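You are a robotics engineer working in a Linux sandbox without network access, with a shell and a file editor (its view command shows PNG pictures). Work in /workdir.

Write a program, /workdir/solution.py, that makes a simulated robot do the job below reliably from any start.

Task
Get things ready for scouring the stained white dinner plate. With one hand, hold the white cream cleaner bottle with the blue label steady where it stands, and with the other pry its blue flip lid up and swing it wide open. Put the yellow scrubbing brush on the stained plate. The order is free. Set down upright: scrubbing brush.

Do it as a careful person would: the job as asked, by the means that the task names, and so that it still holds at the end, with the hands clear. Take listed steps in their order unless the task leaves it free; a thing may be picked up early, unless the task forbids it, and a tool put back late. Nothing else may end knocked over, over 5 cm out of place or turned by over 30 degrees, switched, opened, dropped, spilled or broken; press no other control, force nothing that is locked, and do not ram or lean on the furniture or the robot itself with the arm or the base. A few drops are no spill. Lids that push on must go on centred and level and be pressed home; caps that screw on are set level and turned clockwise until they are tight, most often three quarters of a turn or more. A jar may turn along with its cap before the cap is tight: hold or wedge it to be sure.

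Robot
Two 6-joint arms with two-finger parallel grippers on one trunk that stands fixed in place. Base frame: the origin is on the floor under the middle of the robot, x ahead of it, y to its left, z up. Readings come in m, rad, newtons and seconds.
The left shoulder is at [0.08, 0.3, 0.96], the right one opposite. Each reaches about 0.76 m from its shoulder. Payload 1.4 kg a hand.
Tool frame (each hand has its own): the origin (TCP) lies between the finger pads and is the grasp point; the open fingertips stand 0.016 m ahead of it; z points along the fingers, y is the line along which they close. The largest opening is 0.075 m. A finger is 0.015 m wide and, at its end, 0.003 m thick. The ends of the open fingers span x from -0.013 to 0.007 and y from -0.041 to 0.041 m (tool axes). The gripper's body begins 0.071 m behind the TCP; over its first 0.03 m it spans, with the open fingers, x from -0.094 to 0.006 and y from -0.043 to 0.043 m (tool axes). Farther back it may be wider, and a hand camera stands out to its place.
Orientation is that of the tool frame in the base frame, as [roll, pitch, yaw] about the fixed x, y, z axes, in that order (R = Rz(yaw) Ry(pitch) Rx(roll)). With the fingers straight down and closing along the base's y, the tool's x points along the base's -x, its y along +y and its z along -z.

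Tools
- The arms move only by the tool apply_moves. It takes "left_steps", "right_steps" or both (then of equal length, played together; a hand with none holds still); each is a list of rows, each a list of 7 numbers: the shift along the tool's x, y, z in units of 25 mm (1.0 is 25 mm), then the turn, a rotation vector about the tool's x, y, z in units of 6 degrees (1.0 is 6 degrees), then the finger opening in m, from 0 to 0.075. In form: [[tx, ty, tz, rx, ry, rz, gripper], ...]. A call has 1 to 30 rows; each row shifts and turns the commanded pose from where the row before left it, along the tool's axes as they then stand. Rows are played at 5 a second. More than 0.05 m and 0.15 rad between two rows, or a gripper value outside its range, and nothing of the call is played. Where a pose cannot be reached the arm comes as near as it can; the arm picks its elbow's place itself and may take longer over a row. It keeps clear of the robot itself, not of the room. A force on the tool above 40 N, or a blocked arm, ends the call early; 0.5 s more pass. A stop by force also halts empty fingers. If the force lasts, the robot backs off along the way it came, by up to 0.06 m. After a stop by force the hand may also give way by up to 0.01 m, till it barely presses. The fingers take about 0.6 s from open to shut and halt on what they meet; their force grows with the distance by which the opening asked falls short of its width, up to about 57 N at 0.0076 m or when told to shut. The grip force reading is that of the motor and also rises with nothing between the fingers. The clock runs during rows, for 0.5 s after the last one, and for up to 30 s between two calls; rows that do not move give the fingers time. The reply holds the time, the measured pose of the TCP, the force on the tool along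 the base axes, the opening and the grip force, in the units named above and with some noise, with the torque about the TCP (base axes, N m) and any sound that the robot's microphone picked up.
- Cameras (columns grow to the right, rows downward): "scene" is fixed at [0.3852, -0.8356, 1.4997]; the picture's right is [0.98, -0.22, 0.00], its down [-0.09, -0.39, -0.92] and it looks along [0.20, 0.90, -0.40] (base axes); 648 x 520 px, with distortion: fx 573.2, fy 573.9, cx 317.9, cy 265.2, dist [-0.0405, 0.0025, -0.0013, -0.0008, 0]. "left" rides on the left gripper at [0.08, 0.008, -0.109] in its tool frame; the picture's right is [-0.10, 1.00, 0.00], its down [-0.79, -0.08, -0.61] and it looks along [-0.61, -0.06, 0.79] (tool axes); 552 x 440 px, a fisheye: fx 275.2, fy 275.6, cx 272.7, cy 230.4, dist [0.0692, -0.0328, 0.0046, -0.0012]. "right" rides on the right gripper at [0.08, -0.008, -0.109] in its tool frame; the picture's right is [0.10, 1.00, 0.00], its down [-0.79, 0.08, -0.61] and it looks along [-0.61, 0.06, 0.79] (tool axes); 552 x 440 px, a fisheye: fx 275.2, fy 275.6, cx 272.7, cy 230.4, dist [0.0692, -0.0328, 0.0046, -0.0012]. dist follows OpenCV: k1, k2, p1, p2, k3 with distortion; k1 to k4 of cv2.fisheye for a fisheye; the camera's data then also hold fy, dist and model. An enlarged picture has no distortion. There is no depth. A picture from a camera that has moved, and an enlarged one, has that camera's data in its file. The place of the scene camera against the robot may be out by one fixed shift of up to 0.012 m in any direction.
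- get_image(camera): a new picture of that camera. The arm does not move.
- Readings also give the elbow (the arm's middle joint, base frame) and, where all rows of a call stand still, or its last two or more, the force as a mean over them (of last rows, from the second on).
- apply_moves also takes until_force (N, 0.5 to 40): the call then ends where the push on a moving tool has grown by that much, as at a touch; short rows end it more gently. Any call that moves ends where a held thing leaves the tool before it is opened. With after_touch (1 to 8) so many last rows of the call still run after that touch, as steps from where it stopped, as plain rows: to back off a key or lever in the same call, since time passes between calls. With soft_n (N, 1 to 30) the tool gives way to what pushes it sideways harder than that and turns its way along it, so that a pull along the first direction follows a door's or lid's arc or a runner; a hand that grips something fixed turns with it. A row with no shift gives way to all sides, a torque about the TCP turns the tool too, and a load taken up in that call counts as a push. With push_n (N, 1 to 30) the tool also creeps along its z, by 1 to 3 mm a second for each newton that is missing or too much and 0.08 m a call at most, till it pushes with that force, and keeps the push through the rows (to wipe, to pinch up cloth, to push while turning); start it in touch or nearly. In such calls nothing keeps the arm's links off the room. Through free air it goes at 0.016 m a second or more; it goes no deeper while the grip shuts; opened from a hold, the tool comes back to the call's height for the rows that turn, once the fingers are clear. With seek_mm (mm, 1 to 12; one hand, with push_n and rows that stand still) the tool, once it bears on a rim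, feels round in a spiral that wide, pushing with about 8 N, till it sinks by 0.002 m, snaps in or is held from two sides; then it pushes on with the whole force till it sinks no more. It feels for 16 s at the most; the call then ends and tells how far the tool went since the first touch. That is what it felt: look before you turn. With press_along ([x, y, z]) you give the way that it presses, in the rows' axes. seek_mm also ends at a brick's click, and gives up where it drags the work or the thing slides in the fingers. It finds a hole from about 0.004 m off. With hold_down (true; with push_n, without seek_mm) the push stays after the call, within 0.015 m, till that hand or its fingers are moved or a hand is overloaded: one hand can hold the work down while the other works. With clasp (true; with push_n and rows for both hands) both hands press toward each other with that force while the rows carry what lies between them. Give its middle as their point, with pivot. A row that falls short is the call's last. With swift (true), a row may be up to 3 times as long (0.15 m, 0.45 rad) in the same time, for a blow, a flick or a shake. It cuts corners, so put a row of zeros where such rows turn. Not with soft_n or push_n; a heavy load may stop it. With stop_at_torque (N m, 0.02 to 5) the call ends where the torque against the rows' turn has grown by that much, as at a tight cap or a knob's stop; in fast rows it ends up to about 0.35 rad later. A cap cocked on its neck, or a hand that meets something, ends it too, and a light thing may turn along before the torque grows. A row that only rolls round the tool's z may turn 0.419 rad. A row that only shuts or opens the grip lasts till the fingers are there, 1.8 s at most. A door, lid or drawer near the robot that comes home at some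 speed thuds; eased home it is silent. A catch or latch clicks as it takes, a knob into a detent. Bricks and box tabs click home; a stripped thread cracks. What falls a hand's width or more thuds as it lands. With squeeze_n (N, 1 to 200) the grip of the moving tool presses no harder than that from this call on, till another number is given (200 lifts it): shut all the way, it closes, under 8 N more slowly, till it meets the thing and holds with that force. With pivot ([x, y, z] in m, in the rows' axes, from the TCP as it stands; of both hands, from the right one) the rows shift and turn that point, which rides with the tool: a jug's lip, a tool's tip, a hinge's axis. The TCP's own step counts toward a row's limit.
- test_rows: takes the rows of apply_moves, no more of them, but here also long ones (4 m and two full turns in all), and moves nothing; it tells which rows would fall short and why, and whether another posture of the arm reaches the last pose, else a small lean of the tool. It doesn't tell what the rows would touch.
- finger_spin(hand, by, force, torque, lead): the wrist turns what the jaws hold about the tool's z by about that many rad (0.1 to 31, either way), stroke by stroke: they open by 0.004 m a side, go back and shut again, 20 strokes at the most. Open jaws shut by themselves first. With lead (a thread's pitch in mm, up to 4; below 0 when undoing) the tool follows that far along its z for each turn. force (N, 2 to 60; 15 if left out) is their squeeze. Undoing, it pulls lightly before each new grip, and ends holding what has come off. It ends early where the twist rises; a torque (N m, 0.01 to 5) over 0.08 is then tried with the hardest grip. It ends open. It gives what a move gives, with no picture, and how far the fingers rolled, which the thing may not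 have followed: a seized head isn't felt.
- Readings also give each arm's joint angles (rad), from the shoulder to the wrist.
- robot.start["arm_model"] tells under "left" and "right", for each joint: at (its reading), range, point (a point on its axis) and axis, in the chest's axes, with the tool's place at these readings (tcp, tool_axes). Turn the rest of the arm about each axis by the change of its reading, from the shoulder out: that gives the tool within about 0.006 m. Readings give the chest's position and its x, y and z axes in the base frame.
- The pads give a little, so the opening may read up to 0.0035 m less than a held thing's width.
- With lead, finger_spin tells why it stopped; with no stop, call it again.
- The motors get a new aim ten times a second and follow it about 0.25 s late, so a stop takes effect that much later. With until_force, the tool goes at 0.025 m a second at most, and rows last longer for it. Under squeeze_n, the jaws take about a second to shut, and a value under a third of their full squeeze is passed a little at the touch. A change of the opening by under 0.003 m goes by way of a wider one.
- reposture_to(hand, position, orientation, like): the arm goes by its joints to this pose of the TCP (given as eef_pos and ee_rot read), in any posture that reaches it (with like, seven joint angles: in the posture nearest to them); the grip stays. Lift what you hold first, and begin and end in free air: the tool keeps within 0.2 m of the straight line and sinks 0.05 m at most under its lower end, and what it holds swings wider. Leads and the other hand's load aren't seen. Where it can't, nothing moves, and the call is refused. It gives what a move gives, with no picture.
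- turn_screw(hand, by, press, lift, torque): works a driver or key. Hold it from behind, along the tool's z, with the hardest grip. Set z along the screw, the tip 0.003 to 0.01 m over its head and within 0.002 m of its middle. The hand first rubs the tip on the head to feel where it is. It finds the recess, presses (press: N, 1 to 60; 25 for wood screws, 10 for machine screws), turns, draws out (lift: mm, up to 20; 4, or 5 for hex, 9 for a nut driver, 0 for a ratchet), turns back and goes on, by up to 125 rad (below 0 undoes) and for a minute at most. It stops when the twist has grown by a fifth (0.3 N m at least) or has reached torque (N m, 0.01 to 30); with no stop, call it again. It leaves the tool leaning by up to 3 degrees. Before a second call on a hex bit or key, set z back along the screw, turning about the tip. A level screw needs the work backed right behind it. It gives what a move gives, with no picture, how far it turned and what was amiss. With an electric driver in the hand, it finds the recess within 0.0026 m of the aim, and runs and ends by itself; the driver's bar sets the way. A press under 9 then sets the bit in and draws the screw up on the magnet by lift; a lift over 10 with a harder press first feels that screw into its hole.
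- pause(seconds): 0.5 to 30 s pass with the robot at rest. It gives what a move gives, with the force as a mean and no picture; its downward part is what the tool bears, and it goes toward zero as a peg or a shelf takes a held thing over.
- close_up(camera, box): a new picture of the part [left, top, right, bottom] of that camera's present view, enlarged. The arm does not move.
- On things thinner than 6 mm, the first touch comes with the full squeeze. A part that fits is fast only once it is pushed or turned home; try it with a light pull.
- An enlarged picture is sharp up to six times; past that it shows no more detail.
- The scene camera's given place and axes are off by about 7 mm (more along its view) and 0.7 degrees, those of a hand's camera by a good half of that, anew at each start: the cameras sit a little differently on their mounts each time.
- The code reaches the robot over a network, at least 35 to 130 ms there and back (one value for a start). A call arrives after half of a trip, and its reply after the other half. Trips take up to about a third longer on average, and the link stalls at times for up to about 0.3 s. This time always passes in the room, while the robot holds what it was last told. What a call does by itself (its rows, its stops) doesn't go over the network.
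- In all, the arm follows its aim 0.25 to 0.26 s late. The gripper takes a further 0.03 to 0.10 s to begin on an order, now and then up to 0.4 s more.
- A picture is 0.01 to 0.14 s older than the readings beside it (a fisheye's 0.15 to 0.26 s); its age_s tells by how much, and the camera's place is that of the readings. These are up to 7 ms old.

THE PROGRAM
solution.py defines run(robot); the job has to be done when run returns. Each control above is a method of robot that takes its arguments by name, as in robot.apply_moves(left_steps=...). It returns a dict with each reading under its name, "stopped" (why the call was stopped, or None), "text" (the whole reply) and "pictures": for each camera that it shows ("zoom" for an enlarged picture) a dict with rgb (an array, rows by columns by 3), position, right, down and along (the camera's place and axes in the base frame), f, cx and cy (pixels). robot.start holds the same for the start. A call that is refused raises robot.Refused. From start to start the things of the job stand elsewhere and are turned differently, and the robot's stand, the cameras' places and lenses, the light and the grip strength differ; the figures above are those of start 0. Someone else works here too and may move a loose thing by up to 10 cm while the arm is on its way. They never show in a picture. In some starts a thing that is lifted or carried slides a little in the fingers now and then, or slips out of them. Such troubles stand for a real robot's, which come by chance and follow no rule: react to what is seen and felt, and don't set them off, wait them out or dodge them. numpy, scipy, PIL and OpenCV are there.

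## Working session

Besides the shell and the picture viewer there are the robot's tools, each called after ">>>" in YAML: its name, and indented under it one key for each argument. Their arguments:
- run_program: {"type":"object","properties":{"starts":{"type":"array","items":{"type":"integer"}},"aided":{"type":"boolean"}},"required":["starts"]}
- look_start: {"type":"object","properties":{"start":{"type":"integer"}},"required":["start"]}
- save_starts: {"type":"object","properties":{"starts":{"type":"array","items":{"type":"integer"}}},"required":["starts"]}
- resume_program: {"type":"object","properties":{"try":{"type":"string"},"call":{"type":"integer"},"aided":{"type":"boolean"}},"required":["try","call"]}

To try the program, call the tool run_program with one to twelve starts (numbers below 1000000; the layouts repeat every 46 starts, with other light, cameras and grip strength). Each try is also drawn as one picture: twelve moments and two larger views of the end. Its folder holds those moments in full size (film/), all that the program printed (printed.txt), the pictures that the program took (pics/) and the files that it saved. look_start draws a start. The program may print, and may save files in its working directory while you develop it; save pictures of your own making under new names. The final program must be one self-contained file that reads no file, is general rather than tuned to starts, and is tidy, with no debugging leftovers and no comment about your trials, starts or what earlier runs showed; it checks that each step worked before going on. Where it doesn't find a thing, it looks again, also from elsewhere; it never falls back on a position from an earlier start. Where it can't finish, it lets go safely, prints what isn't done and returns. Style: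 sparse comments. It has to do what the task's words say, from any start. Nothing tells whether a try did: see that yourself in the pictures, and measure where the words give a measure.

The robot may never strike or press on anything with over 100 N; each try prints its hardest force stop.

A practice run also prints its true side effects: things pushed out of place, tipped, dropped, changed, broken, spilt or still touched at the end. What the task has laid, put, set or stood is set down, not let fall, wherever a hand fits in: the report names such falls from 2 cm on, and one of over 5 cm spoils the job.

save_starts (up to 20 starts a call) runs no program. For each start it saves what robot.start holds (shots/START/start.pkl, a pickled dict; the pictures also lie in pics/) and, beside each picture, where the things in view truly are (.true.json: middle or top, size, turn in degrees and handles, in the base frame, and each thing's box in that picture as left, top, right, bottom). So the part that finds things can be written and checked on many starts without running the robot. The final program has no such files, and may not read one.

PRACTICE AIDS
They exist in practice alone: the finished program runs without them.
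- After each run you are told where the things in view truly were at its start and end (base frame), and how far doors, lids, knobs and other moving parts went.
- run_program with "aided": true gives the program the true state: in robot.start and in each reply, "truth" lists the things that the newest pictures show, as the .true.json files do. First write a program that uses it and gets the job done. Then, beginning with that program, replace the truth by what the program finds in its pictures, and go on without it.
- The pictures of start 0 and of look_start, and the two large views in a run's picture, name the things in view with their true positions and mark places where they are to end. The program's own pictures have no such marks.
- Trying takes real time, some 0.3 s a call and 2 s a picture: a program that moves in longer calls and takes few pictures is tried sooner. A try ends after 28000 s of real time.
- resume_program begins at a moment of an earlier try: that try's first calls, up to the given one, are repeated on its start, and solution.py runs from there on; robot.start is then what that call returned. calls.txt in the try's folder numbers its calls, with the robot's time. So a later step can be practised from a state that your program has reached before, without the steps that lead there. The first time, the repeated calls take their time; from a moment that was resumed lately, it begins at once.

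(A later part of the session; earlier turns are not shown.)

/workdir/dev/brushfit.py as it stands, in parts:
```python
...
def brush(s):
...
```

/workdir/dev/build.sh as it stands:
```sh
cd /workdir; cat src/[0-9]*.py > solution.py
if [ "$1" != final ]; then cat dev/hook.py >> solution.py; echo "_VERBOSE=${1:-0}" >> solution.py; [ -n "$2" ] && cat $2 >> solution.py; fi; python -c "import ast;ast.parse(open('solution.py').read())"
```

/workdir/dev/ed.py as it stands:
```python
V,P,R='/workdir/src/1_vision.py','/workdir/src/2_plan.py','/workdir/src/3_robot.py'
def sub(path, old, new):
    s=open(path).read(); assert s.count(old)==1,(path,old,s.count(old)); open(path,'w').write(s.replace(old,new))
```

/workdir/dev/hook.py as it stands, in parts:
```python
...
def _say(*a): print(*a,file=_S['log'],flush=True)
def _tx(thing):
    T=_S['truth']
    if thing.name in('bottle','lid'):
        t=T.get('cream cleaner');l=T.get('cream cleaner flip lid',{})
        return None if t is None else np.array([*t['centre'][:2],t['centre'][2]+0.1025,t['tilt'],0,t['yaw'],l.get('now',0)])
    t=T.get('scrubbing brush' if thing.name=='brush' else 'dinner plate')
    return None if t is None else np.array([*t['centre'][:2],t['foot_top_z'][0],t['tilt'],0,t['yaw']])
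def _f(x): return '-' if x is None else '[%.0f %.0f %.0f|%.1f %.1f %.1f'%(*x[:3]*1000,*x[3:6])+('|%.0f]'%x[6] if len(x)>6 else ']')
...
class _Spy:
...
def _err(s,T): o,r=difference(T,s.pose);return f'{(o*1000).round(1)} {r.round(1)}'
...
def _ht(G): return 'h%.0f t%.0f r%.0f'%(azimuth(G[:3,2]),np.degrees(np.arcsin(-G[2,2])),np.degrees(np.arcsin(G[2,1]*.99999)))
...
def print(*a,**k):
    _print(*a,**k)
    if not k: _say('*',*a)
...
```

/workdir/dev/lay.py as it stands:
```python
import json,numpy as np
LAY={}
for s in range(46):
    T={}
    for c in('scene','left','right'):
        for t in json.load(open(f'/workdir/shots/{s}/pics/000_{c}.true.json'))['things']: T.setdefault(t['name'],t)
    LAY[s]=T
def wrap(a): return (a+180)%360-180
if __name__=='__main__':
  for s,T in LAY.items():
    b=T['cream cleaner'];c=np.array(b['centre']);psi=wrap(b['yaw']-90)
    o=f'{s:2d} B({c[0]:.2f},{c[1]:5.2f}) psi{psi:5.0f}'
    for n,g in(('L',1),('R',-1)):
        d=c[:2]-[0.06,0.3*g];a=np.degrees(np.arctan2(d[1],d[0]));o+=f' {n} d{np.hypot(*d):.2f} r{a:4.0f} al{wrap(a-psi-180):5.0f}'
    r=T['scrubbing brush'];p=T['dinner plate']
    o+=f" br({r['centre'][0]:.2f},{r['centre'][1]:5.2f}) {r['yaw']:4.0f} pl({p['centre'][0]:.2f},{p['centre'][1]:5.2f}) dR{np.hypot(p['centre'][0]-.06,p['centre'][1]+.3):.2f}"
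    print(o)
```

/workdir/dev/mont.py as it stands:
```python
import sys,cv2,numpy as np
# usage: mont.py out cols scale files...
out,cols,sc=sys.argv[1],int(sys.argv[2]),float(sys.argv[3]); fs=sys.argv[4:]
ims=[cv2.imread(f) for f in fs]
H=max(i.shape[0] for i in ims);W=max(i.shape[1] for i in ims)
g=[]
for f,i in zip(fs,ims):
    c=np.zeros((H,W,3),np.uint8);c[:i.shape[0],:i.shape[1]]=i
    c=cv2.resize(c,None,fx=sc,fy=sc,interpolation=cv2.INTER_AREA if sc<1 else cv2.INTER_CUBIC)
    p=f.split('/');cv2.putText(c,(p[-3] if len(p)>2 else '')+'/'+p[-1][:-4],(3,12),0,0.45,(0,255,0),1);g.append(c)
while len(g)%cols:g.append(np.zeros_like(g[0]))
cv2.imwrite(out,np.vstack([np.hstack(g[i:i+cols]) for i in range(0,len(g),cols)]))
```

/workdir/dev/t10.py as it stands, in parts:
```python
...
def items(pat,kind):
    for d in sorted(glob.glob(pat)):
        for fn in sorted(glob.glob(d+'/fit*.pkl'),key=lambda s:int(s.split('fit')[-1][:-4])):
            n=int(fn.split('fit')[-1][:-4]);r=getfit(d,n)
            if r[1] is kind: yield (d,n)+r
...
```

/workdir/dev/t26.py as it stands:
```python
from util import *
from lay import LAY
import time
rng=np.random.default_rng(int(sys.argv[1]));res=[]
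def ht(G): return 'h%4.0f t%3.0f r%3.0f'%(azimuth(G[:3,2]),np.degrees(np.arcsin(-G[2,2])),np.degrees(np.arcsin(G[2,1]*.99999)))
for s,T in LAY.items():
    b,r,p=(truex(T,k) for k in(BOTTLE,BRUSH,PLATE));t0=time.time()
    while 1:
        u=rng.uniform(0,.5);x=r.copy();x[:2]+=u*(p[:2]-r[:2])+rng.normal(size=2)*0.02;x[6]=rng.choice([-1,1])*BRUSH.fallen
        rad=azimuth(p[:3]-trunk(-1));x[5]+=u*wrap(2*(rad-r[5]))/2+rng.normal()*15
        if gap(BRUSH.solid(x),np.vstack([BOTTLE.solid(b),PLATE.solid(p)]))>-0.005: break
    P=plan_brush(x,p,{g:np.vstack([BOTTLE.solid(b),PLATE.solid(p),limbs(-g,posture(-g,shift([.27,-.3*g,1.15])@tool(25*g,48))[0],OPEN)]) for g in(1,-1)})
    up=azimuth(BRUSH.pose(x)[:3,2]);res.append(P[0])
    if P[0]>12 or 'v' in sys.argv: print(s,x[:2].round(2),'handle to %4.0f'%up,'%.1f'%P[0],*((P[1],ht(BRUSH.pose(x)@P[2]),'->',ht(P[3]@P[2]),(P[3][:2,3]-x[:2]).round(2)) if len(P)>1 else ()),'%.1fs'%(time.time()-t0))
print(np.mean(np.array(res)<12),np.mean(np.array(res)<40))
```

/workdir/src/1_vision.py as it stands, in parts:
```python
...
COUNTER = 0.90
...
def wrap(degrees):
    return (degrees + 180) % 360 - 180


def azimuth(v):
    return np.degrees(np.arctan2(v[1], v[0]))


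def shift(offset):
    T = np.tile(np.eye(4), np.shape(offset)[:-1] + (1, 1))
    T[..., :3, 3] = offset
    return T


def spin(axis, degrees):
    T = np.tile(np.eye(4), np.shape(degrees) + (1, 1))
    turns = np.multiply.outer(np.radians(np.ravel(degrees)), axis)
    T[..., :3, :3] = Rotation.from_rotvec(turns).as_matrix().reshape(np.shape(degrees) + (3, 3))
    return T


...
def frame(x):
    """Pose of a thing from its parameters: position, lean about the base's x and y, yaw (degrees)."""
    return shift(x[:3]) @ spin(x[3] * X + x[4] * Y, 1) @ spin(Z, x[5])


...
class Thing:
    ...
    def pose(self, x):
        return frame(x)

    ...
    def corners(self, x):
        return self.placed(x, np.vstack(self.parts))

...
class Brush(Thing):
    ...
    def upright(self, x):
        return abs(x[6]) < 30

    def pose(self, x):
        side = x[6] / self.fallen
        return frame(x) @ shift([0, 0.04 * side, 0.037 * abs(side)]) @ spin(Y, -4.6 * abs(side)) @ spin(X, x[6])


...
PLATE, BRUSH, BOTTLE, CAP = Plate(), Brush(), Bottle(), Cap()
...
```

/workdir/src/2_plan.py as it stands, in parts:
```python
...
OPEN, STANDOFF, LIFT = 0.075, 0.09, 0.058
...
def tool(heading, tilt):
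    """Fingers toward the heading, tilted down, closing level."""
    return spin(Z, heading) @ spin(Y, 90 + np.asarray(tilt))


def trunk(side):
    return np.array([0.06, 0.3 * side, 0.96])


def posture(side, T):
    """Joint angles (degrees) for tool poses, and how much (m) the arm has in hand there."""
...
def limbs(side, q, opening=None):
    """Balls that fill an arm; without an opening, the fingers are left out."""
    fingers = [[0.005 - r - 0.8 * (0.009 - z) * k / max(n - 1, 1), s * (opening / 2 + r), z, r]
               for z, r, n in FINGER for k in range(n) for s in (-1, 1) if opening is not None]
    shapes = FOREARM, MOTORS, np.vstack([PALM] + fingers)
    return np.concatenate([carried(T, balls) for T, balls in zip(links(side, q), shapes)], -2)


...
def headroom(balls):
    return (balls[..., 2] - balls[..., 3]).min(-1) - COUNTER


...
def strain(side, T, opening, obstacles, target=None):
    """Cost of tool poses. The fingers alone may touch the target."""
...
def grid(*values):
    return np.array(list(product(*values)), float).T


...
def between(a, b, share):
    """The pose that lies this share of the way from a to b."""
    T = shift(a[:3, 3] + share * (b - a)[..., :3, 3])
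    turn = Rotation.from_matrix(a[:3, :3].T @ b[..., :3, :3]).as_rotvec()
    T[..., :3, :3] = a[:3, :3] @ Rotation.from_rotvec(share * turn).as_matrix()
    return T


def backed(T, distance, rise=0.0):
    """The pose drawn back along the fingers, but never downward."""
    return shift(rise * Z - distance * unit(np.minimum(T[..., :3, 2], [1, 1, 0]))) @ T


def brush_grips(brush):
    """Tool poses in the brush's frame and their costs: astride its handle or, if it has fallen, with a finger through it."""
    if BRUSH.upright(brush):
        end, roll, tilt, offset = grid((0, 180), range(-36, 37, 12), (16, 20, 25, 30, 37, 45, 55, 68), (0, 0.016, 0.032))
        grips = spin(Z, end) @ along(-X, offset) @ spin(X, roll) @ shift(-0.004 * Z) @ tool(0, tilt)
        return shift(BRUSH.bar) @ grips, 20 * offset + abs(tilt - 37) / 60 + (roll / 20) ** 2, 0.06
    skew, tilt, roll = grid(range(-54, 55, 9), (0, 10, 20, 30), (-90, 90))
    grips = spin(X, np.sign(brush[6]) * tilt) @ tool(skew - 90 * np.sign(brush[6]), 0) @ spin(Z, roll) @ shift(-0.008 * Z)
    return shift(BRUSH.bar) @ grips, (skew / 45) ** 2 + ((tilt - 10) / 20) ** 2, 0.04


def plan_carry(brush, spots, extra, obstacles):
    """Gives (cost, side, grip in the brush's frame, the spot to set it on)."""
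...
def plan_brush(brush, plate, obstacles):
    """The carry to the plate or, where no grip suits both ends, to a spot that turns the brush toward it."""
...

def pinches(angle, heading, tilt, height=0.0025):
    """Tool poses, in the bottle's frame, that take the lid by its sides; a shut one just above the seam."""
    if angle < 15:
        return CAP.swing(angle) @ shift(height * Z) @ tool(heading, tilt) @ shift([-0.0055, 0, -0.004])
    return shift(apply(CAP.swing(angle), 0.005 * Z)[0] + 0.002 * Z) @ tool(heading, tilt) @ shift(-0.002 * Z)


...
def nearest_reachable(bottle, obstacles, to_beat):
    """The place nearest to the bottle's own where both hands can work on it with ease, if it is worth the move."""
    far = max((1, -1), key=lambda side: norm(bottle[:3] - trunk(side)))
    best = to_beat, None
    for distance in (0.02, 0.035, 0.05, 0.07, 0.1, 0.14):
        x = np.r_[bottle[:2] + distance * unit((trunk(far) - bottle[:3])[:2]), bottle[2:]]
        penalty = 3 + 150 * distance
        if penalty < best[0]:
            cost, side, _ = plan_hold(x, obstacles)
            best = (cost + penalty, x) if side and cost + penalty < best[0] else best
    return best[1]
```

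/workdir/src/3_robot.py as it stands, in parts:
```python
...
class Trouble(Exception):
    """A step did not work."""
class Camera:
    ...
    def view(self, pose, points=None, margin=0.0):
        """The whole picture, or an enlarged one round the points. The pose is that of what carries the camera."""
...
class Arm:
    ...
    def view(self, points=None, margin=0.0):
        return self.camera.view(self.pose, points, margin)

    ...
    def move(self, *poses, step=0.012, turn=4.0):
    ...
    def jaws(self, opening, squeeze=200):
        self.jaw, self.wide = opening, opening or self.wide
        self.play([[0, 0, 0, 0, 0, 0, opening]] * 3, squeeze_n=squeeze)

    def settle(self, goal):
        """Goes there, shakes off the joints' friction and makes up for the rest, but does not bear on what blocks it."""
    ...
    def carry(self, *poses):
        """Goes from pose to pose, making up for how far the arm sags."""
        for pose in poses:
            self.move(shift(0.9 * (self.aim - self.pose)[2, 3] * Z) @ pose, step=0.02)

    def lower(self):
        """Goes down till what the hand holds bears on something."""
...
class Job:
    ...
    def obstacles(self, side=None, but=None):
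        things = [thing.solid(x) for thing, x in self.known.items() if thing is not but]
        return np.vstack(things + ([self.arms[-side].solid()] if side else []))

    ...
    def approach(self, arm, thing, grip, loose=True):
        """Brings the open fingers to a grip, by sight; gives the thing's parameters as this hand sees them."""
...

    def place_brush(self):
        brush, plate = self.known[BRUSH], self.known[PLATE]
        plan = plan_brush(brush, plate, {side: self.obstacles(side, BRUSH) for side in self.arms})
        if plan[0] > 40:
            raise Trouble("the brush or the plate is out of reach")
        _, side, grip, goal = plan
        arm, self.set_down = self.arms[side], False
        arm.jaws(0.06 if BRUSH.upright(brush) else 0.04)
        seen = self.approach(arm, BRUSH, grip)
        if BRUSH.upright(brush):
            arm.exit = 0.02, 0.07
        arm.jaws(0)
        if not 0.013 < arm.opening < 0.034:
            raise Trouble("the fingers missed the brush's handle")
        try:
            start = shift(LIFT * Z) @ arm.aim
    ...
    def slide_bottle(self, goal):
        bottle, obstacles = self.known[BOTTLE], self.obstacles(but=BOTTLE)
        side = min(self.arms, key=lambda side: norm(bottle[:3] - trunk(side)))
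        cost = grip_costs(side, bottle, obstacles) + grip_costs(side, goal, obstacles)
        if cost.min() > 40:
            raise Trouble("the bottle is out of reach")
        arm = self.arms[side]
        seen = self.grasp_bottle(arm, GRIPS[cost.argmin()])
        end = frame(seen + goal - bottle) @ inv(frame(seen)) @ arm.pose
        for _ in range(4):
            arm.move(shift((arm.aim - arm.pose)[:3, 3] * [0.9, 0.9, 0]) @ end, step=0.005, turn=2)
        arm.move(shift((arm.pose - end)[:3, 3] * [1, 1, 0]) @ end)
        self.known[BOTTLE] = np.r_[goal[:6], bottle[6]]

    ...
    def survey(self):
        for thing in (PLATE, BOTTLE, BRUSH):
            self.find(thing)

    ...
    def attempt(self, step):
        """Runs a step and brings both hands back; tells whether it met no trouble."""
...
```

```bash
cd /workdir; python - <<'E'
import sys;sys.path.insert(0,'dev')
from ed import *
sub(P,'penalty = 3 + 150 * distance','penalty = 4 + 150 * distance')
sub(P,'grid(range(-54, 55, 9), (0, 10, 20, 30), (-90, 90))','grid(range(-63, 64, 9), (-20, -10, 0, 10, 20), (-90, 90))')
E
cd dev; python t26.py 0; python t26.py 1 | tail -1;python t26.py 2 | tail -1
```

```text
0 [ 0.51 -0.12] handle to  -15 19.6 -1 h  80 t 49 r -5 -> h  40 t -8 r 80 [0.   0.07] 0.1s
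2 [ 0.62 -0.13] handle to   56 65.1 -1 h -29 t 40 r  4 -> h  30 t-14 r 70 [0.   0.07] 0.0s
7 [ 0.61 -0.03] handle to   34 62.8 1 h -51 t 40 r  4 -> h -32 t-14 r 70 [0. 0.] 0.0s
9 [ 0.51 -0.21] handle to  -32 inf 0.0s
10 [ 0.63 -0.17] handle to  -23 64.6 -1 h  60 t 49 r  4 -> h  33 t-16 r 70 [0.   0.07] 0.0s
14 [ 0.59 -0.13] handle to  -16 63.3 -1 h  67 t 49 r  4 -> h  40 t-16 r 70 [0.   0.07] 0.0s
25 [ 0.65 -0.09] handle to  -24 inf 0.0s
26 [ 0.6  -0.17] handle to   63 16.4 -1 h -32 t 40 r -5 -> h   8 t -6 r 80 [ 0.   -0.07] 0.0s
32 [ 0.51 -0.29] handle to   21 189.1 -1 h -65 t 49 r  4 -> h  33 t-14 r 70 [0.   0.07] 0.0s
35 [ 0.5  -0.24] handle to   15 inf 0.0s
40 [0.56 0.05] handle to  -19 62.0 -1 h  69 t 40 r -4 -> h  38 t-12 r-70 [0. 0.] 0.0s
41 [ 0.62 -0.18] handle to -173 16.4 -1 h  70 t 43 r-25 -> h  32 t  8 r 80 [-0.06  0.  ] 0.1s
42 [ 0.52 -0.46] handle to  -56 inf 0.0s
43 [ 0.56 -0.24] handle to  -11 inf 0.0s
44 [ 0.59 -0.2 ] handle to   -3 inf 0.0s
0.6739130434782609 0.7391304347826086
0.8478260869565217 0.8913043478260869
0.717391304347826 0.8478260869565217
```

```bash
cd /workdir; python - <<'E'
import sys;sys.path.insert(0,'dev')
from ed import *
sub(P,'grid(range(-63, 64, 9), (-20, -10, 0, 10, 20), (-90, 90))','grid(range(-54, 55, 9), (0, 10, 20), (-90, 90))')
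E
cd dev; sed 's/P=plan_brush(x,p,{g:np.vstack(\[BOTTLE.solid(b),PLATE.solid(p),/P=plan_brush(x,p,{g:np.vstack([BOTTLE.solid(b),/' t26.py > t26b.py; python t26b.py 0 | cut -c1-60; grep -A4 "left the tool" ../runs/040_start137/dbg.txt | cut -c1-120 | tail -2;  grep -m1 Brush ../runs/040_start137/dbg.txt; grep -m3 "106.0" ../runs/040_start137/dbg.txt
```

```text
0 [ 0.51 -0.12] handle to  -15 inf 0.0s
2 [ 0.62 -0.13] handle to   56 inf 0.0s
7 [ 0.61 -0.03] handle to   34 inf 0.0s
10 [ 0.63 -0.17] handle to  -23 inf 0.0s
14 [ 0.59 -0.13] handle to  -16 inf 0.0s
25 [ 0.65 -0.09] handle to  -24 inf 0.0s
26 [ 0.6  -0.17] handle to   63 inf 0.0s
32 [ 0.51 -0.29] handle to   21 inf 0.0s
35 [ 0.5  -0.24] handle to   15 inf 0.0s
40 [0.56 0.05] handle to  -19 inf 0.0s
41 [ 0.62 -0.18] handle to -173 15.7 -1 h  70 t 43 r-25 -> h
42 [ 0.52 -0.46] handle to  -56 inf 0.0s
43 [ 0.56 -0.24] handle to  -11 inf 0.0s
44 [ 0.59 -0.2 ] handle to   -3 inf 0.0s
0.6956521739130435 0.717391304347826
fit11 c50 Brush q0.22 [639 -304 901|-0.3 0.0 280.2|-0] true [598 -312 879|106.0 0.0 151.0] S 0.04
fit12 c50 Brush q0.35 [631 -278 894|0.9 1.7 152.6|106] true [598 -312 879|106.0 0.0 151.0] S 0.04
fit03 c16 Brush q0.94 [564 -240 898|-1.3 -0.3 149.6|0] true [563 -246 900|0.0 0.0 151.0] S 0.04
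fit02 c14 Bottle q0.81 [554 82 1098|-0.8 -0.1 147.8|-0] true [553 63 1106|0.0 0.0 147.0|-0] S 0.04
fit10 c48 Bottle q0.81 [554 83 1098|-0.8 -0.1 147.9|-0] true [553 63 1106|0.0 0.0 147.0|-0] S 0.04
fit11 c50 Brush q0.22 [639 -304 901|-0.3 0.0 280.2|-0] true [598 -312 879|106.0 0.0 151.0] S 0.04
```

```bash
cd /workdir/dev; cat > t29.py <<'E'
from util import *
np.set_printoptions(suppress=True,linewidth=150)
for xy,up in(((.62,-.13),56),((.6,-.17),63),((.51,-.12),-15),((.56,-.24),-11)):
    x=np.array([*xy,.9,0,0,up+90,105.5]);G,c,w=brush_grips(x);T=BRUSH.pose(x)@G
    for side in(1,-1):
        q,s=posture(side,T);s2=posture(side,backed(T,.09,.02))[1];k=np.minimum(s,s2).argmax();b=limbs(side,q[k],.04)
        print(xy,up,side,q[k].round(),'slack %.3f %.3f head %.3f'%(s[k],s2[k],headroom(b)))
E
python t29.py
```

```text
(0.62, -0.13) 56 1 [-28.  77.  14.  36. -25. -26.] slack -0.029 0.010 head -0.011
(0.62, -0.13) 56 -1 [  33.   78.   14.   74.  -50. -128.] slack -0.020 -0.028 head -0.014
(0.6, -0.17) 63 1 [-33.  77.  14.  33. -15. -34.] slack -0.016 0.031 head -0.008
(0.6, -0.17) 63 -1 [ 26.  63.  30.  59. -45.  33.] slack 0.005 -0.010 head 0.004
(0.51, -0.12) -15 1 [ -28.   80.   14.   85.  -51. -112.] slack -0.080 -0.111 head -0.027
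(0.51, -0.12) -15 -1 [ -1.  47.  81.  46.  60. 115.] slack 0.005 0.017 head -0.028
(0.56, -0.24) -11 1 [ -35.   81.   14.   71.  -49. -129.] slack -0.156 -0.171 head -0.037
(0.56, -0.24) -11 -1 [-14.  82.  14. 106.  58.  83.] slack -0.036 -0.071 head -0.031
```

```bash
cd /workdir; python - <<'E'
import sys;sys.path.insert(0,'dev')
from ed import *
sub(P,'''def pinches(''','''def plan_roll(brush, obstacles):
    """Gives (cost, side, tool poses): the fingertips hook behind a fallen brush's upper edge and draw it onto its bristles."""
    way = np.sign(brush[6])
    skew, tilt = grid(range(-80, 81, 10), (25, 32, 40, 50))
    hooks = shift([0, -0.02 * way, 0.044]) @ tool(skew - 90 * way, tilt) @ shift([-0.005, 0, -0.016])
    paths = frame(brush) @ shift([[[0, 0, 0.035]], [[0, 0, 0]], [[0, 0.1 * way, 0]]]) @ hooks
    costs = {side: strain(side, paths, 0, obstacles[side]).max(0) + (skew / 50) ** 2 + abs(tilt - 40) / 20 for side in (1, -1)}
    return min((cost.min(), side, paths[:, cost.argmin()]) for side, cost in costs.items())


def pinches(''')
sub(R,'''        plan = plan_brush(brush, plate, {side: self.obstacles(side, BRUSH) for side in self.arms})
        if plan[0] > 40:
''','''        obstacles = {side: self.obstacles(side, BRUSH) for side in self.arms}
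        plan, self.set_down = plan_brush(brush, plate, obstacles), False
        if plan[0] > 20 and not BRUSH.upright(brush):
            return self.roll_brush(*plan_roll(brush, obstacles))
        if plan[0] > 40:
''')
sub(R,'''        arm, self.set_down = self.arms[side], False
''','''        arm = self.arms[side]
''')
sub(R,'''    def place_brush(self):''','''    def roll_brush(self, cost, side, path):
        if cost > 40:
            raise Trouble("the fallen brush is out of reach")
        arm, path = self.arms[side], inv(BRUSH.pose(self.known[BRUSH])) @ path
        arm.jaws(0.004)
        _, hook, end = BRUSH.pose(self.approach(arm, BRUSH, path[0])) @ path
        arm.exit = 0.04, 0.06
        arm.settle(hook)
        arm.carry(*(between(hook, end, share) for share in np.linspace(0, 1, 8)[1:]))

    def place_brush(self):''')
E
cat > dev/lay_hook.py <<'E'

_work=Job.work
def work(self):
    self.survey();b=self.known[BRUSH];obs={s:self.obstacles(s,BRUSH) for s in self.arms}
    rad=azimuth(b[:3]-trunk(-1));rng=np.random.default_rng(int(abs(b[0]*1e4)));want=rng.uniform(-60,60)
    spots=[];ex=[]
    for dx,d,way in product((0,-0.03,0.03),range(-70,71,10),(1,-1)):
        spots.append(shift([b[0]+dx,b[1],COUNTER+0.026])@spin(Z,rad+d+90*way)@spin(X,55*way));ex.append(abs(d-want)/8+abs(dx)*30)
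    c,side,grip,goal=plan_carry(b,np.stack(spots),np.array(ex),obs);_say('plan lay %.1f want %.0f got %.0f'%(c,want,wrap(azimuth(goal[:3,2])-rad)))
    def lay():
        arm=self.arms[side];arm.jaws(0.06);seen=self.approach(arm,BRUSH,grip);arm.jaws(0)
        start=shift(LIFT*Z)@arm.aim;end=shift(0.04*Z)@goal@grip
        arm.carry(start,*(between(start,end,s) for s in np.linspace(0,1,8)));arm.lower();arm.wide=OPEN;arm.exit=0.1,0.08
    self.attempt(lay)
    for _ in range(5):
        self.attempt(self.survey)
        if BRUSH.upright(self.known[BRUSH]): break
        self.attempt(lambda:self.roll_brush(*plan_roll(self.known[BRUSH],{s:self.obstacles(s,BRUSH) for s in self.arms})))
    return True
Job.work=work
_pr=plan_roll
def plan_roll(b,o):
    p=_pr(b,o);_say('plan roll %.1f'%p[0],p[1],_ht(p[2][0]),'handle %.0f'%azimuth(BRUSH.pose(b)[:3,2]));return p
E
bash dev/build.sh 0 dev/lay_hook.py; cd dev; sed -i "s/^    up=azimuth/    if P[0]>20: print('   roll %.1f'%plan_roll(x,{g:np.vstack([BOTTLE.solid(b),PLATE.solid(p)]) for g in(1,-1)})[0],end=' ')\n    up=azimuth/" t26.py; python t26.py 0 | cut -c1-50 | paste - -
```

```text
   roll 0.0 0 [ 0.51 -0.12] handle to  -15 inf 0.0	   roll 0.1 2 [ 0.62 -0.13] handle to   56 inf 0.0
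   roll 0.2 7 [ 0.61 -0.03] handle to   34 inf 0.0	   roll 0.0 9 [ 0.51 -0.21] handle to  -32 inf 0.0
   roll 0.0 10 [ 0.63 -0.17] handle to  -23 inf 0.	   roll 0.0 14 [ 0.59 -0.13] handle to  -16 inf 0.
   roll 0.6 25 [ 0.65 -0.09] handle to  -24 inf 0.	   roll 0.0 26 [ 0.6  -0.17] handle to   63 inf 0.
   roll 0.0 32 [ 0.51 -0.29] handle to   21 inf 0.	   roll 0.0 35 [ 0.5  -0.24] handle to   15 inf 0.
   roll 0.0 40 [0.56 0.05] handle to  -19 inf 0.0s	41 [ 0.62 -0.18] handle to -173 16.4 -1 h  70 t 43
   roll 0.0 42 [ 0.52 -0.46] handle to  -56 inf 0.	   roll 0.0 43 [ 0.56 -0.24] handle to  -11 inf 0.
   roll 0.0 44 [ 0.59 -0.2 ] handle to   -3 inf 0.	0.6739130434782609 0.6956521739130435
```

>>> run_program:
  starts: [46,54,55,76]
  aided: true

```text
start 46: the program ran to its end; ended at 336 s after 255 calls; force stops 0; side effects: scrubbing brush on the floor; picture: runs/041_start46/film.png
truly, at the start (base frame, m): cream cleaner middle [0.458, 0.198, 1.003], turned -83.0 degrees; cream cleaner flip lid middle [0.458, 0.198, 1.11], turned to -0.0 degrees (shut 0.0, open 150.0); scrubbing brush middle [0.485, -0.124, 0.942], turned 72.0 degrees; dinner plate middle [0.725, -0.1, 0.912], turned 107.0 degrees; dishwasher power button middle [0.395, 0.28, 0.771], slid to -0.0 (shut 0.0, open 0.002); dishwasher program dial middle [0.386, 0.22, 0.777], turned to 0.0 degrees (shut 0.0, open 240.0); dishwasher start button middle [0.395, -0.06, 0.771], slid to -0.0 (shut 0.0, open 0.002); middle cupboard drawer middle [0.606, -0.386, 0.771], slid to 0.0 (shut 0.0, open 0.473); teaspoon middle [0.65, -0.55, 0.907], turned -90.0 degrees
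truly, at the end (base frame, m): cream cleaner middle [0.458, 0.198, 1.003], turned -83.0 degrees; cream cleaner flip lid middle [0.458, 0.198, 1.11], turned to -0.0 degrees (shut 0.0, open 150.0); dinner plate middle [0.725, -0.1, 0.912], turned 107.0 degrees; dishwasher program dial middle [0.386, 0.22, 0.777], turned to 0.0 degrees (shut 0.0, open 240.0); dishwasher power button middle [0.395, 0.28, 0.771], slid to -0.0 (shut 0.0, open 0.002)
truly, parts that move: cream cleaner flip lid turns from 0 (shut) to 150 (open) degrees: -0 at the start, -0 to -0 on the way, -0 at the end; dishwasher power button slides from 0 (shut) to 2 (open) mm: -0 at the start, -0 to -0 on the way, -0 at the end; dishwasher program dial turns from 0 (shut) to 240 (open) degrees: 0 at the start, 0 to 0 on the way, 0 at the end; dishwasher start button slides from 0 (shut) to 2 (open) mm: -0 at the start, -0 to -0 on the way, -0 at the end; middle cupboard drawer slides from 0 (shut) to 473 (open) mm: 0 at the start, 0 to 0 on the way, 0 at the end
the brush is not to be seen
the right hand does not see the brush where it was
the brush is not to be seen
the right hand does not see the brush where it was
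the brush is not to be seen
the right hand does not see the brush where it was
Not done: the brush does not stand on the plate.
Not done: the bottle's lid is not wide open.

start 54: the program ran to its end; ended at 278 s after 218 calls; force stops 0; side effects: scrubbing brush tipped; scrubbing brush on the floor; scrubbing brush was dropped, not set down; scrubbing brush was let fall 85 cm into its place; picture: runs/041_start54/film.png
truly, at the start (base frame, m): cream cleaner middle [0.564, 0.148, 1.003], turned -55.0 degrees; cream cleaner flip lid middle [0.564, 0.148, 1.11], turned to -0.0 degrees (shut 0.0, open 150.0); scrubbing brush middle [0.387, -0.137, 0.942], turned -96.0 degrees; dinner plate middle [0.669, -0.16, 0.912], turned 86.0 degrees; dishwasher power button middle [0.345, 0.28, 0.771], slid to -0.0 (shut 0.0, open 0.002); dishwasher program dial middle [0.336, 0.22, 0.777], turned to 0.0 degrees (shut 0.0, open 240.0); teaspoon middle [0.6, -0.55, 0.907], turned -90.0 degrees; middle cupboard drawer middle [0.556, -0.386, 0.771], slid to 0.0 (shut 0.0, open 0.473); dishwasher start button middle [0.345, -0.06, 0.771], slid to -0.0 (shut 0.0, open 0.002)
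truly, at the end (base frame, m): cream cleaner middle [0.564, 0.148, 1.003], turned -56.0 degrees; cream cleaner flip lid middle [0.564, 0.148, 1.11], turned to -0.0 degrees (shut 0.0, open 150.0); scrubbing brush middle [0.267, -0.13, 0.026], turned -122.0 degrees; dinner plate middle [0.669, -0.16, 0.912], turned 86.0 degrees; dishwasher power button middle [0.345, 0.28, 0.771], slid to -0.0 (shut 0.0, open 0.002); dishwasher program dial middle [0.336, 0.22, 0.777], turned to 0.0 degrees (shut 0.0, open 240.0)
truly, parts that move: cream cleaner flip lid turns from 0 (shut) to 150 (open) degrees: -0 at the start, -0 to -0 on the way, -0 at the end; dishwasher power button slides from 0 (shut) to 2 (open) mm: -0 at the start, -0 to -0 on the way, -0 at the end; dishwasher program dial turns from 0 (shut) to 240 (open) degrees: 0 at the start, 0 to 0 on the way, 0 at the end; middle cupboard drawer slides from 0 (shut) to 473 (open) mm: 0 at the start, 0 to 0 on the way, 0 at the end; dishwasher start button slides from 0 (shut) to 2 (open) mm: -0 at the start, -0 to -0 on the way, -0 at the end
the fallen brush is out of reach
the fallen brush is out of reach
the fallen brush is out of reach
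Not done: the brush does not stand on the plate.
Not done: the bottle's lid is not wide open.

start 55: the program ran to its end; ended at 257 s after 194 calls; force stops 0; side effects: scrubbing brush tipped; scrubbing brush on the floor; scrubbing brush was dropped, not set down; picture: runs/041_start55/film.png
truly, at the start (base frame, m): cream cleaner middle [0.517, 0.169, 1.003], turned -75.0 degrees; cream cleaner flip lid middle [0.517, 0.169, 1.11], turned to -0.0 degrees (shut 0.0, open 150.0); scrubbing brush middle [0.402, -0.146, 0.942], turned 75.0 degrees; dinner plate middle [0.685, -0.246, 0.912], turned -103.0 degrees; dishwasher power button middle [0.345, 0.08, 0.771], slid to -0.0 (shut 0.0, open 0.002); dishwasher start button middle [0.345, -0.26, 0.771], slid to -0.0 (shut 0.0, open 0.002); dishwasher program dial middle [0.336, 0.02, 0.777], turned to 0.0 degrees (shut 0.0, open 240.0); middle cupboard drawer middle [0.556, -0.586, 0.771], slid to 0.0 (shut 0.0, open 0.473); bottle cap middle [0.706, 0.494, 1.019], turned -135.0 degrees; pull nozzle middle [0.706, 0.494, 1.037], slid to -0.0 (shut 0.0, open 0.004); washing-up liquid bottle middle [0.704, 0.494, 0.966], turned -135.0 degrees
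truly, at the end (base frame, m): cream cleaner middle [0.517, 0.169, 1.003], turned -75.0 degrees; cream cleaner flip lid middle [0.517, 0.169, 1.11], turned to -0.0 degrees (shut 0.0, open 150.0); scrubbing brush middle [0.293, -1.041, 0.026], turned 60.0 degrees; dinner plate middle [0.685, -0.246, 0.912], turned -103.0 degrees; dishwasher start button middle [0.345, -0.26, 0.771], slid to -0.0 (shut 0.0, open 0.002); dishwasher power button middle [0.345, 0.08, 0.771], slid to -0.0 (shut 0.0, open 0.002)
truly, parts that move: cream cleaner flip lid turns from 0 (shut) to 150 (open) degrees: -0 at the start, -0 to -0 on the way, -0 at the end; dishwasher power button slides from 0 (shut) to 2 (open) mm: -0 at the start, -0 to -0 on the way, -0 at the end; dishwasher start button slides from 0 (shut) to 2 (open) mm: -0 at the start, -0 to -0 on the way, -0 at the end; dishwasher program dial turns from 0 (shut) to 240 (open) degrees: 0 at the start, 0 to 0 on the way, 0 at the end; middle cupboard drawer slides from 0 (shut) to 473 (open) mm: 0 at the start, 0 to 0 on the way, 0 at the end; pull nozzle slides from 0 (shut) to 4 (open) mm: -0 at the start, -0 to -0 on the way, -0 at the end
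Not done: the brush does not stand on the plate.
Not done: the bottle's lid is not wide open.

start 76: the program ran to its end; ended at 340 s after 258 calls; force stops 0; side effects: scrubbing brush tipped; scrubbing brush on the floor; picture: runs/041_start76/film.png
truly, at the start (base frame, m): cream cleaner middle [0.504, 0.098, 1.003], turned -3.0 degrees; cream cleaner flip lid middle [0.504, 0.098, 1.11], turned to -0.0 degrees (shut 0.0, open 150.0); scrubbing brush middle [0.496, -0.088, 0.942], turned -3.0 degrees; dinner plate middle [0.742, -0.131, 0.912], turned 86.0 degrees; dishwasher power button middle [0.395, 0.28, 0.771], slid to -0.0 (shut 0.0, open 0.002); dishwasher program dial middle [0.386, 0.22, 0.777], turned to 0.0 degrees (shut 0.0, open 240.0); dishwasher start button middle [0.395, -0.06, 0.771], slid to -0.0 (shut 0.0, open 0.002); middle cupboard drawer middle [0.606, -0.386, 0.771], slid to 0.0 (shut 0.0, open 0.473); teaspoon middle [0.65, -0.55, 0.907], turned -90.0 degrees
truly, at the end (base frame, m): cream cleaner middle [0.504, 0.098, 1.003], turned -3.0 degrees; cream cleaner flip lid middle [0.504, 0.098, 1.11], turned to -0.0 degrees (shut 0.0, open 150.0); scrubbing brush middle [0.291, 0.226, 0.026], turned -147.0 degrees; dinner plate middle [0.742, -0.131, 0.912], turned 86.0 degrees; dishwasher program dial middle [0.386, 0.22, 0.777], turned to 0.0 degrees (shut 0.0, open 240.0); dishwasher power button middle [0.395, 0.28, 0.771], slid to -0.0 (shut 0.0, open 0.002)
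truly, parts that move: cream cleaner flip lid turns from 0 (shut) to 150 (open) degrees: -0 at the start, -0 to -0 on the way, -0 at the end; dishwasher power button slides from 0 (shut) to 2 (open) mm: -0 at the start, -0 to -0 on the way, -0 at the end; dishwasher program dial turns from 0 (shut) to 240 (open) degrees: 0 at the start, 0 to 0 on the way, 0 at the end; dishwasher start button slides from 0 (shut) to 2 (open) mm: -0 at the start, -0 to -0 on the way, -0 at the end; middle cupboard drawer slides from 0 (shut) to 473 (open) mm: 0 at the start, 0 to 0 on the way, 0 at the end
the brush is not to be seen
the right hand does not see the brush where it was
the brush is not to be seen
the right hand does not see the brush where it was
Not done: the brush does not stand on the plate.
Not done: the bottle's lid is not wide open.
```

```bash
cd /workdir; for s in 46 54 55 76; do echo == $s; grep -E "plan|Brush.* S 0.04|lower" runs/041_start$s/dbg.txt | sed -E 's/^fit[0-9]+ c[0-9]+ Brush q[0-9.]+ \[[^]]*\]//' | uniq | head -9 | cut -c1-70 | paste -s -d' '; done
```

```text
== 46
 true [485 -124 900|0.0 0.0 72.0] S 0.04 plan lay 2.3 want -3 got 0   lower 7 [-4.1 -3.1  2.2] [ 1.2 -1.1  0.9] 0.0255  true [511 -113 879|106.0 0.0 108.0] S 0.04 plan roll 0.0 -1 h18 t40 r0 handle 19  true [443 -133 879|106.0 0.0 117.0] S 0.04 plan roll 0.0 -1 h27 t40 r0 handle 28  true [-268 -170 0|0.0 0.0 -62.0] S 0.04 plan roll 0.0 -1 h27 t40 r0 handle 28
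== 54
 true [387 -137 900|0.0 0.0 -96.0] S 0.04 plan lay 1.0 want -26 got -20   lower 6 [-2.4 -3.2  0.8] [ 0.4 -0.4  1.3] 0.0254  true [427 -115 879|106.0 0.0 -66.0] S 0.04 plan roll 0.0 -1 h24 t40 r0 handle 22  true [372 -151 879|106.0 0.0 -82.0] S 0.04 plan roll 0.0 -1 h7 t40 r0 handle 6  true [267 -130 -21|106.0 0.0 -122.0] S 0.04 plan roll 1841.3 -1 h42 t25 r0 handle 123
== 55
 true [402 -146 900|0.0 0.0 75.0] S 0.04 plan lay 0.5 want 23 got 20   lower 6 [ 0.2 -4.  -0. ] [ 0.6 -0.3  0.1] 0.0253  true [419 -113 879|106.0 0.0 145.0] S 0.04 plan roll 0.0 -1 h56 t40 r0 handle 57  true [363 -173 879|106.0 0.0 161.0] S 0.04 plan roll 0.0 -1 h71 t40 r0 handle 73  true [325 -243 881|111.0 0.0 177.0] S 0.04 plan roll 0.2 -1 h64 t44 r-5 handle 89
== 76
 true [496 -88 900|0.0 0.0 -3.0] S 0.04 plan lay 3.5 want -28 got -50   lower 7 [-1.6  4.6 -0.7] [-1.2 -0.5 -0.2] 0.0256  true [533 -112 879|106.0 0.0 51.0] S 0.04 plan roll 0.0 -1 h-29 t40 r0 handle -38  true [477 -59 879|106.0 0.0 55.0] S 0.04 plan roll 0.0 1 h-34 t40 r0 handle -33  true [429 -8 879|106.0 0.0 69.0] S 0.04 plan roll 0.0 -1 h-20 t40 r0 handle -19
```

```bash
cd /workdir; python - <<'E'
import sys;sys.path.insert(0,'dev')
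from ed import *
sub(P,'''    skew, tilt = grid(range(-80, 81, 10), (25, 32, 40, 50))
    hooks = shift([0, -0.02 * way, 0.044]) @ tool(skew - 90 * way, tilt) @ shift([-0.005, 0, -0.016])
    paths = frame(brush) @ shift([[[0, 0, 0.035]], [[0, 0, 0]], [[0, 0.1 * way, 0]]]) @ hooks
    costs = {side: strain(side, paths, 0, obstacles[side]).max(0) + (skew / 50) ** 2 + abs(tilt - 40) / 20 for side in (1, -1)}
''','''    skew, tilt = grid(range(-80, 81, 10), (25, 32, 40))
    hooks = shift([0, -0.01 * way, 0.051]) @ tool(skew - 90 * way, tilt) @ shift([-0.005, 0, -0.016])
    paths = frame(brush) @ shift([[[0, 0, 0.02]], [[0, 0, 0]], [[0, 0.08 * way, 0]]]) @ hooks
    costs = {side: strain(side, paths, 0, obstacles[side]).max(0) + (skew / 50) ** 2 + abs(tilt - 25) / 20 for side in (1, -1)}
''')
sub(R,'''        arm.settle(hook)
        arm.carry(*(between(hook, end, share) for share in np.linspace(0, 1, 8)[1:]))
''','''        arm.move(*(shift(-0.022 * Z) @ np.stack([hook, end])), step=0.005)
''')
E
cat > dev/roll_hook.py <<'E'

def run(robot):
    robot=_Spy(robot);self=Job(robot)
    for arm in self.arms.values(): arm.camera.error=np.array([-0.003,0,0.004])
    self.survey()
    _m=Arm.move
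    def roll(self,cost,side,path):
        arm, path = self.arms[side], inv(BRUSH.pose(self.known[BRUSH])) @ path
        arm.jaws(0.004)
        _, hook, end = BRUSH.pose(self.approach(arm, BRUSH, path[0])) @ path
        arm.exit = 0.04, 0.06
        for s in np.linspace(0,1,6):
            arm.move(shift(-0.022*Z)@between(hook,end,s),step=0.005)
            v=self.scene.view(np.eye(4),BRUSH.corners(self.known[BRUSH]),0.06);cv2.imwrite('r%.0f.jpg'%(s*5),v.rgb[...,::-1]);_say('roll',_err(arm,arm.aim),_f(_tx(BRUSH)))
    self.attempt(lambda:roll(self,*plan_roll(self.known[BRUSH],{s:self.obstacles(s,BRUSH) for s in self.arms})))
    self.survey()
E
bash dev/build.sh 0 dev/roll_hook.py; for s in 46 76; do grep -B1 -m1 "plan roll" runs/041_start$s/dbg.txt | head -1 | cut -c1-12; done
```

```text
fit16 c57 Br
fit12 c56 Br
```

>>> resume_program:
  try: "runs/041_start46"
  call: 57
  aided: true

```text
start 46: the program ran to its end; ended at 127 s after 47 calls; force stops 0; side effects: scrubbing brush tipped; picture: runs/042_start46/film.png
truly, at the start (base frame, m): cream cleaner middle [0.458, 0.198, 1.003], turned -83.0 degrees; cream cleaner flip lid middle [0.458, 0.198, 1.11], turned to -0.0 degrees (shut 0.0, open 150.0); scrubbing brush middle [0.485, -0.124, 0.942], turned 72.0 degrees; dinner plate middle [0.725, -0.1, 0.912], turned 107.0 degrees; dishwasher power button middle [0.395, 0.28, 0.771], slid to -0.0 (shut 0.0, open 0.002); dishwasher program dial middle [0.386, 0.22, 0.777], turned to 0.0 degrees (shut 0.0, open 240.0); dishwasher start button middle [0.395, -0.06, 0.771], slid to -0.0 (shut 0.0, open 0.002); middle cupboard drawer middle [0.606, -0.386, 0.771], slid to 0.0 (shut 0.0, open 0.473); teaspoon middle [0.65, -0.55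, 0.907], turned -90.0 degrees
truly, at the end (base frame, m): cream cleaner middle [0.458, 0.198, 1.003], turned -83.0 degrees; cream cleaner flip lid middle [0.458, 0.198, 1.11], turned to -0.0 degrees (shut 0.0, open 150.0); scrubbing brush middle [0.43, -0.137, 0.926], turned 118.0 degrees; dinner plate middle [0.725, -0.1, 0.912], turned 107.0 degrees; dishwasher program dial middle [0.386, 0.22, 0.777], turned to 0.0 degrees (shut 0.0, open 240.0); dishwasher power button middle [0.395, 0.28, 0.771], slid to -0.0 (shut 0.0, open 0.002)
truly, parts that move: cream cleaner flip lid turns from 0 (shut) to 150 (open) degrees: -0 at the start, -0 to -0 on the way, -0 at the end; dishwasher power button slides from 0 (shut) to 2 (open) mm: -0 at the start, -0 to -0 on the way, -0 at the end; dishwasher program dial turns from 0 (shut) to 240 (open) degrees: 0 at the start, 0 to 0 on the way, 0 at the end; dishwasher start button slides from 0 (shut) to 2 (open) mm: -0 at the start, -0 to -0 on the way, -0 at the end; middle cupboard drawer slides from 0 (shut) to 473 (open) mm: 0 at the start, 0 to 0 on the way, 0 at the end
[ WARN:0@78.372] global loadsave.cpp:1063 imwrite_ Unsupported depth image for selected encoder is fallbacked to CV_8U.
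```

```bash
cd /workdir; grep "^roll" runs/042_start46/dbg.txt; python dev/mont.py dev/m.png 3 0.6 runs/042_start46/r?.jpg
```

```text
roll [-17.1   0.5  -4.3] [-0.2 -2.5  0.3] [511 -113 879|106.0 0.0 108.0]
roll [-23.   1.   1.] [-0.3 -4.1  0.6] [507 -114 885|98.0 0.0 108.0]
roll [-24.1   0.7   1.2] [-0.4 -4.2  0.6] [499 -117 890|86.0 0.0 109.0]
roll [-23.8  -0.4   0.9] [-0.1 -4.2  0.6] [484 -123 890|86.0 0.0 110.0]
roll [-24.1  -0.5   1.6] [-0.  -4.2  0.7] [471 -128 890|86.0 0.0 110.0]
roll [-24.    0.    1.8] [-0.  -4.2  0.7] [456 -132 890|86.0 0.0 110.0]
```

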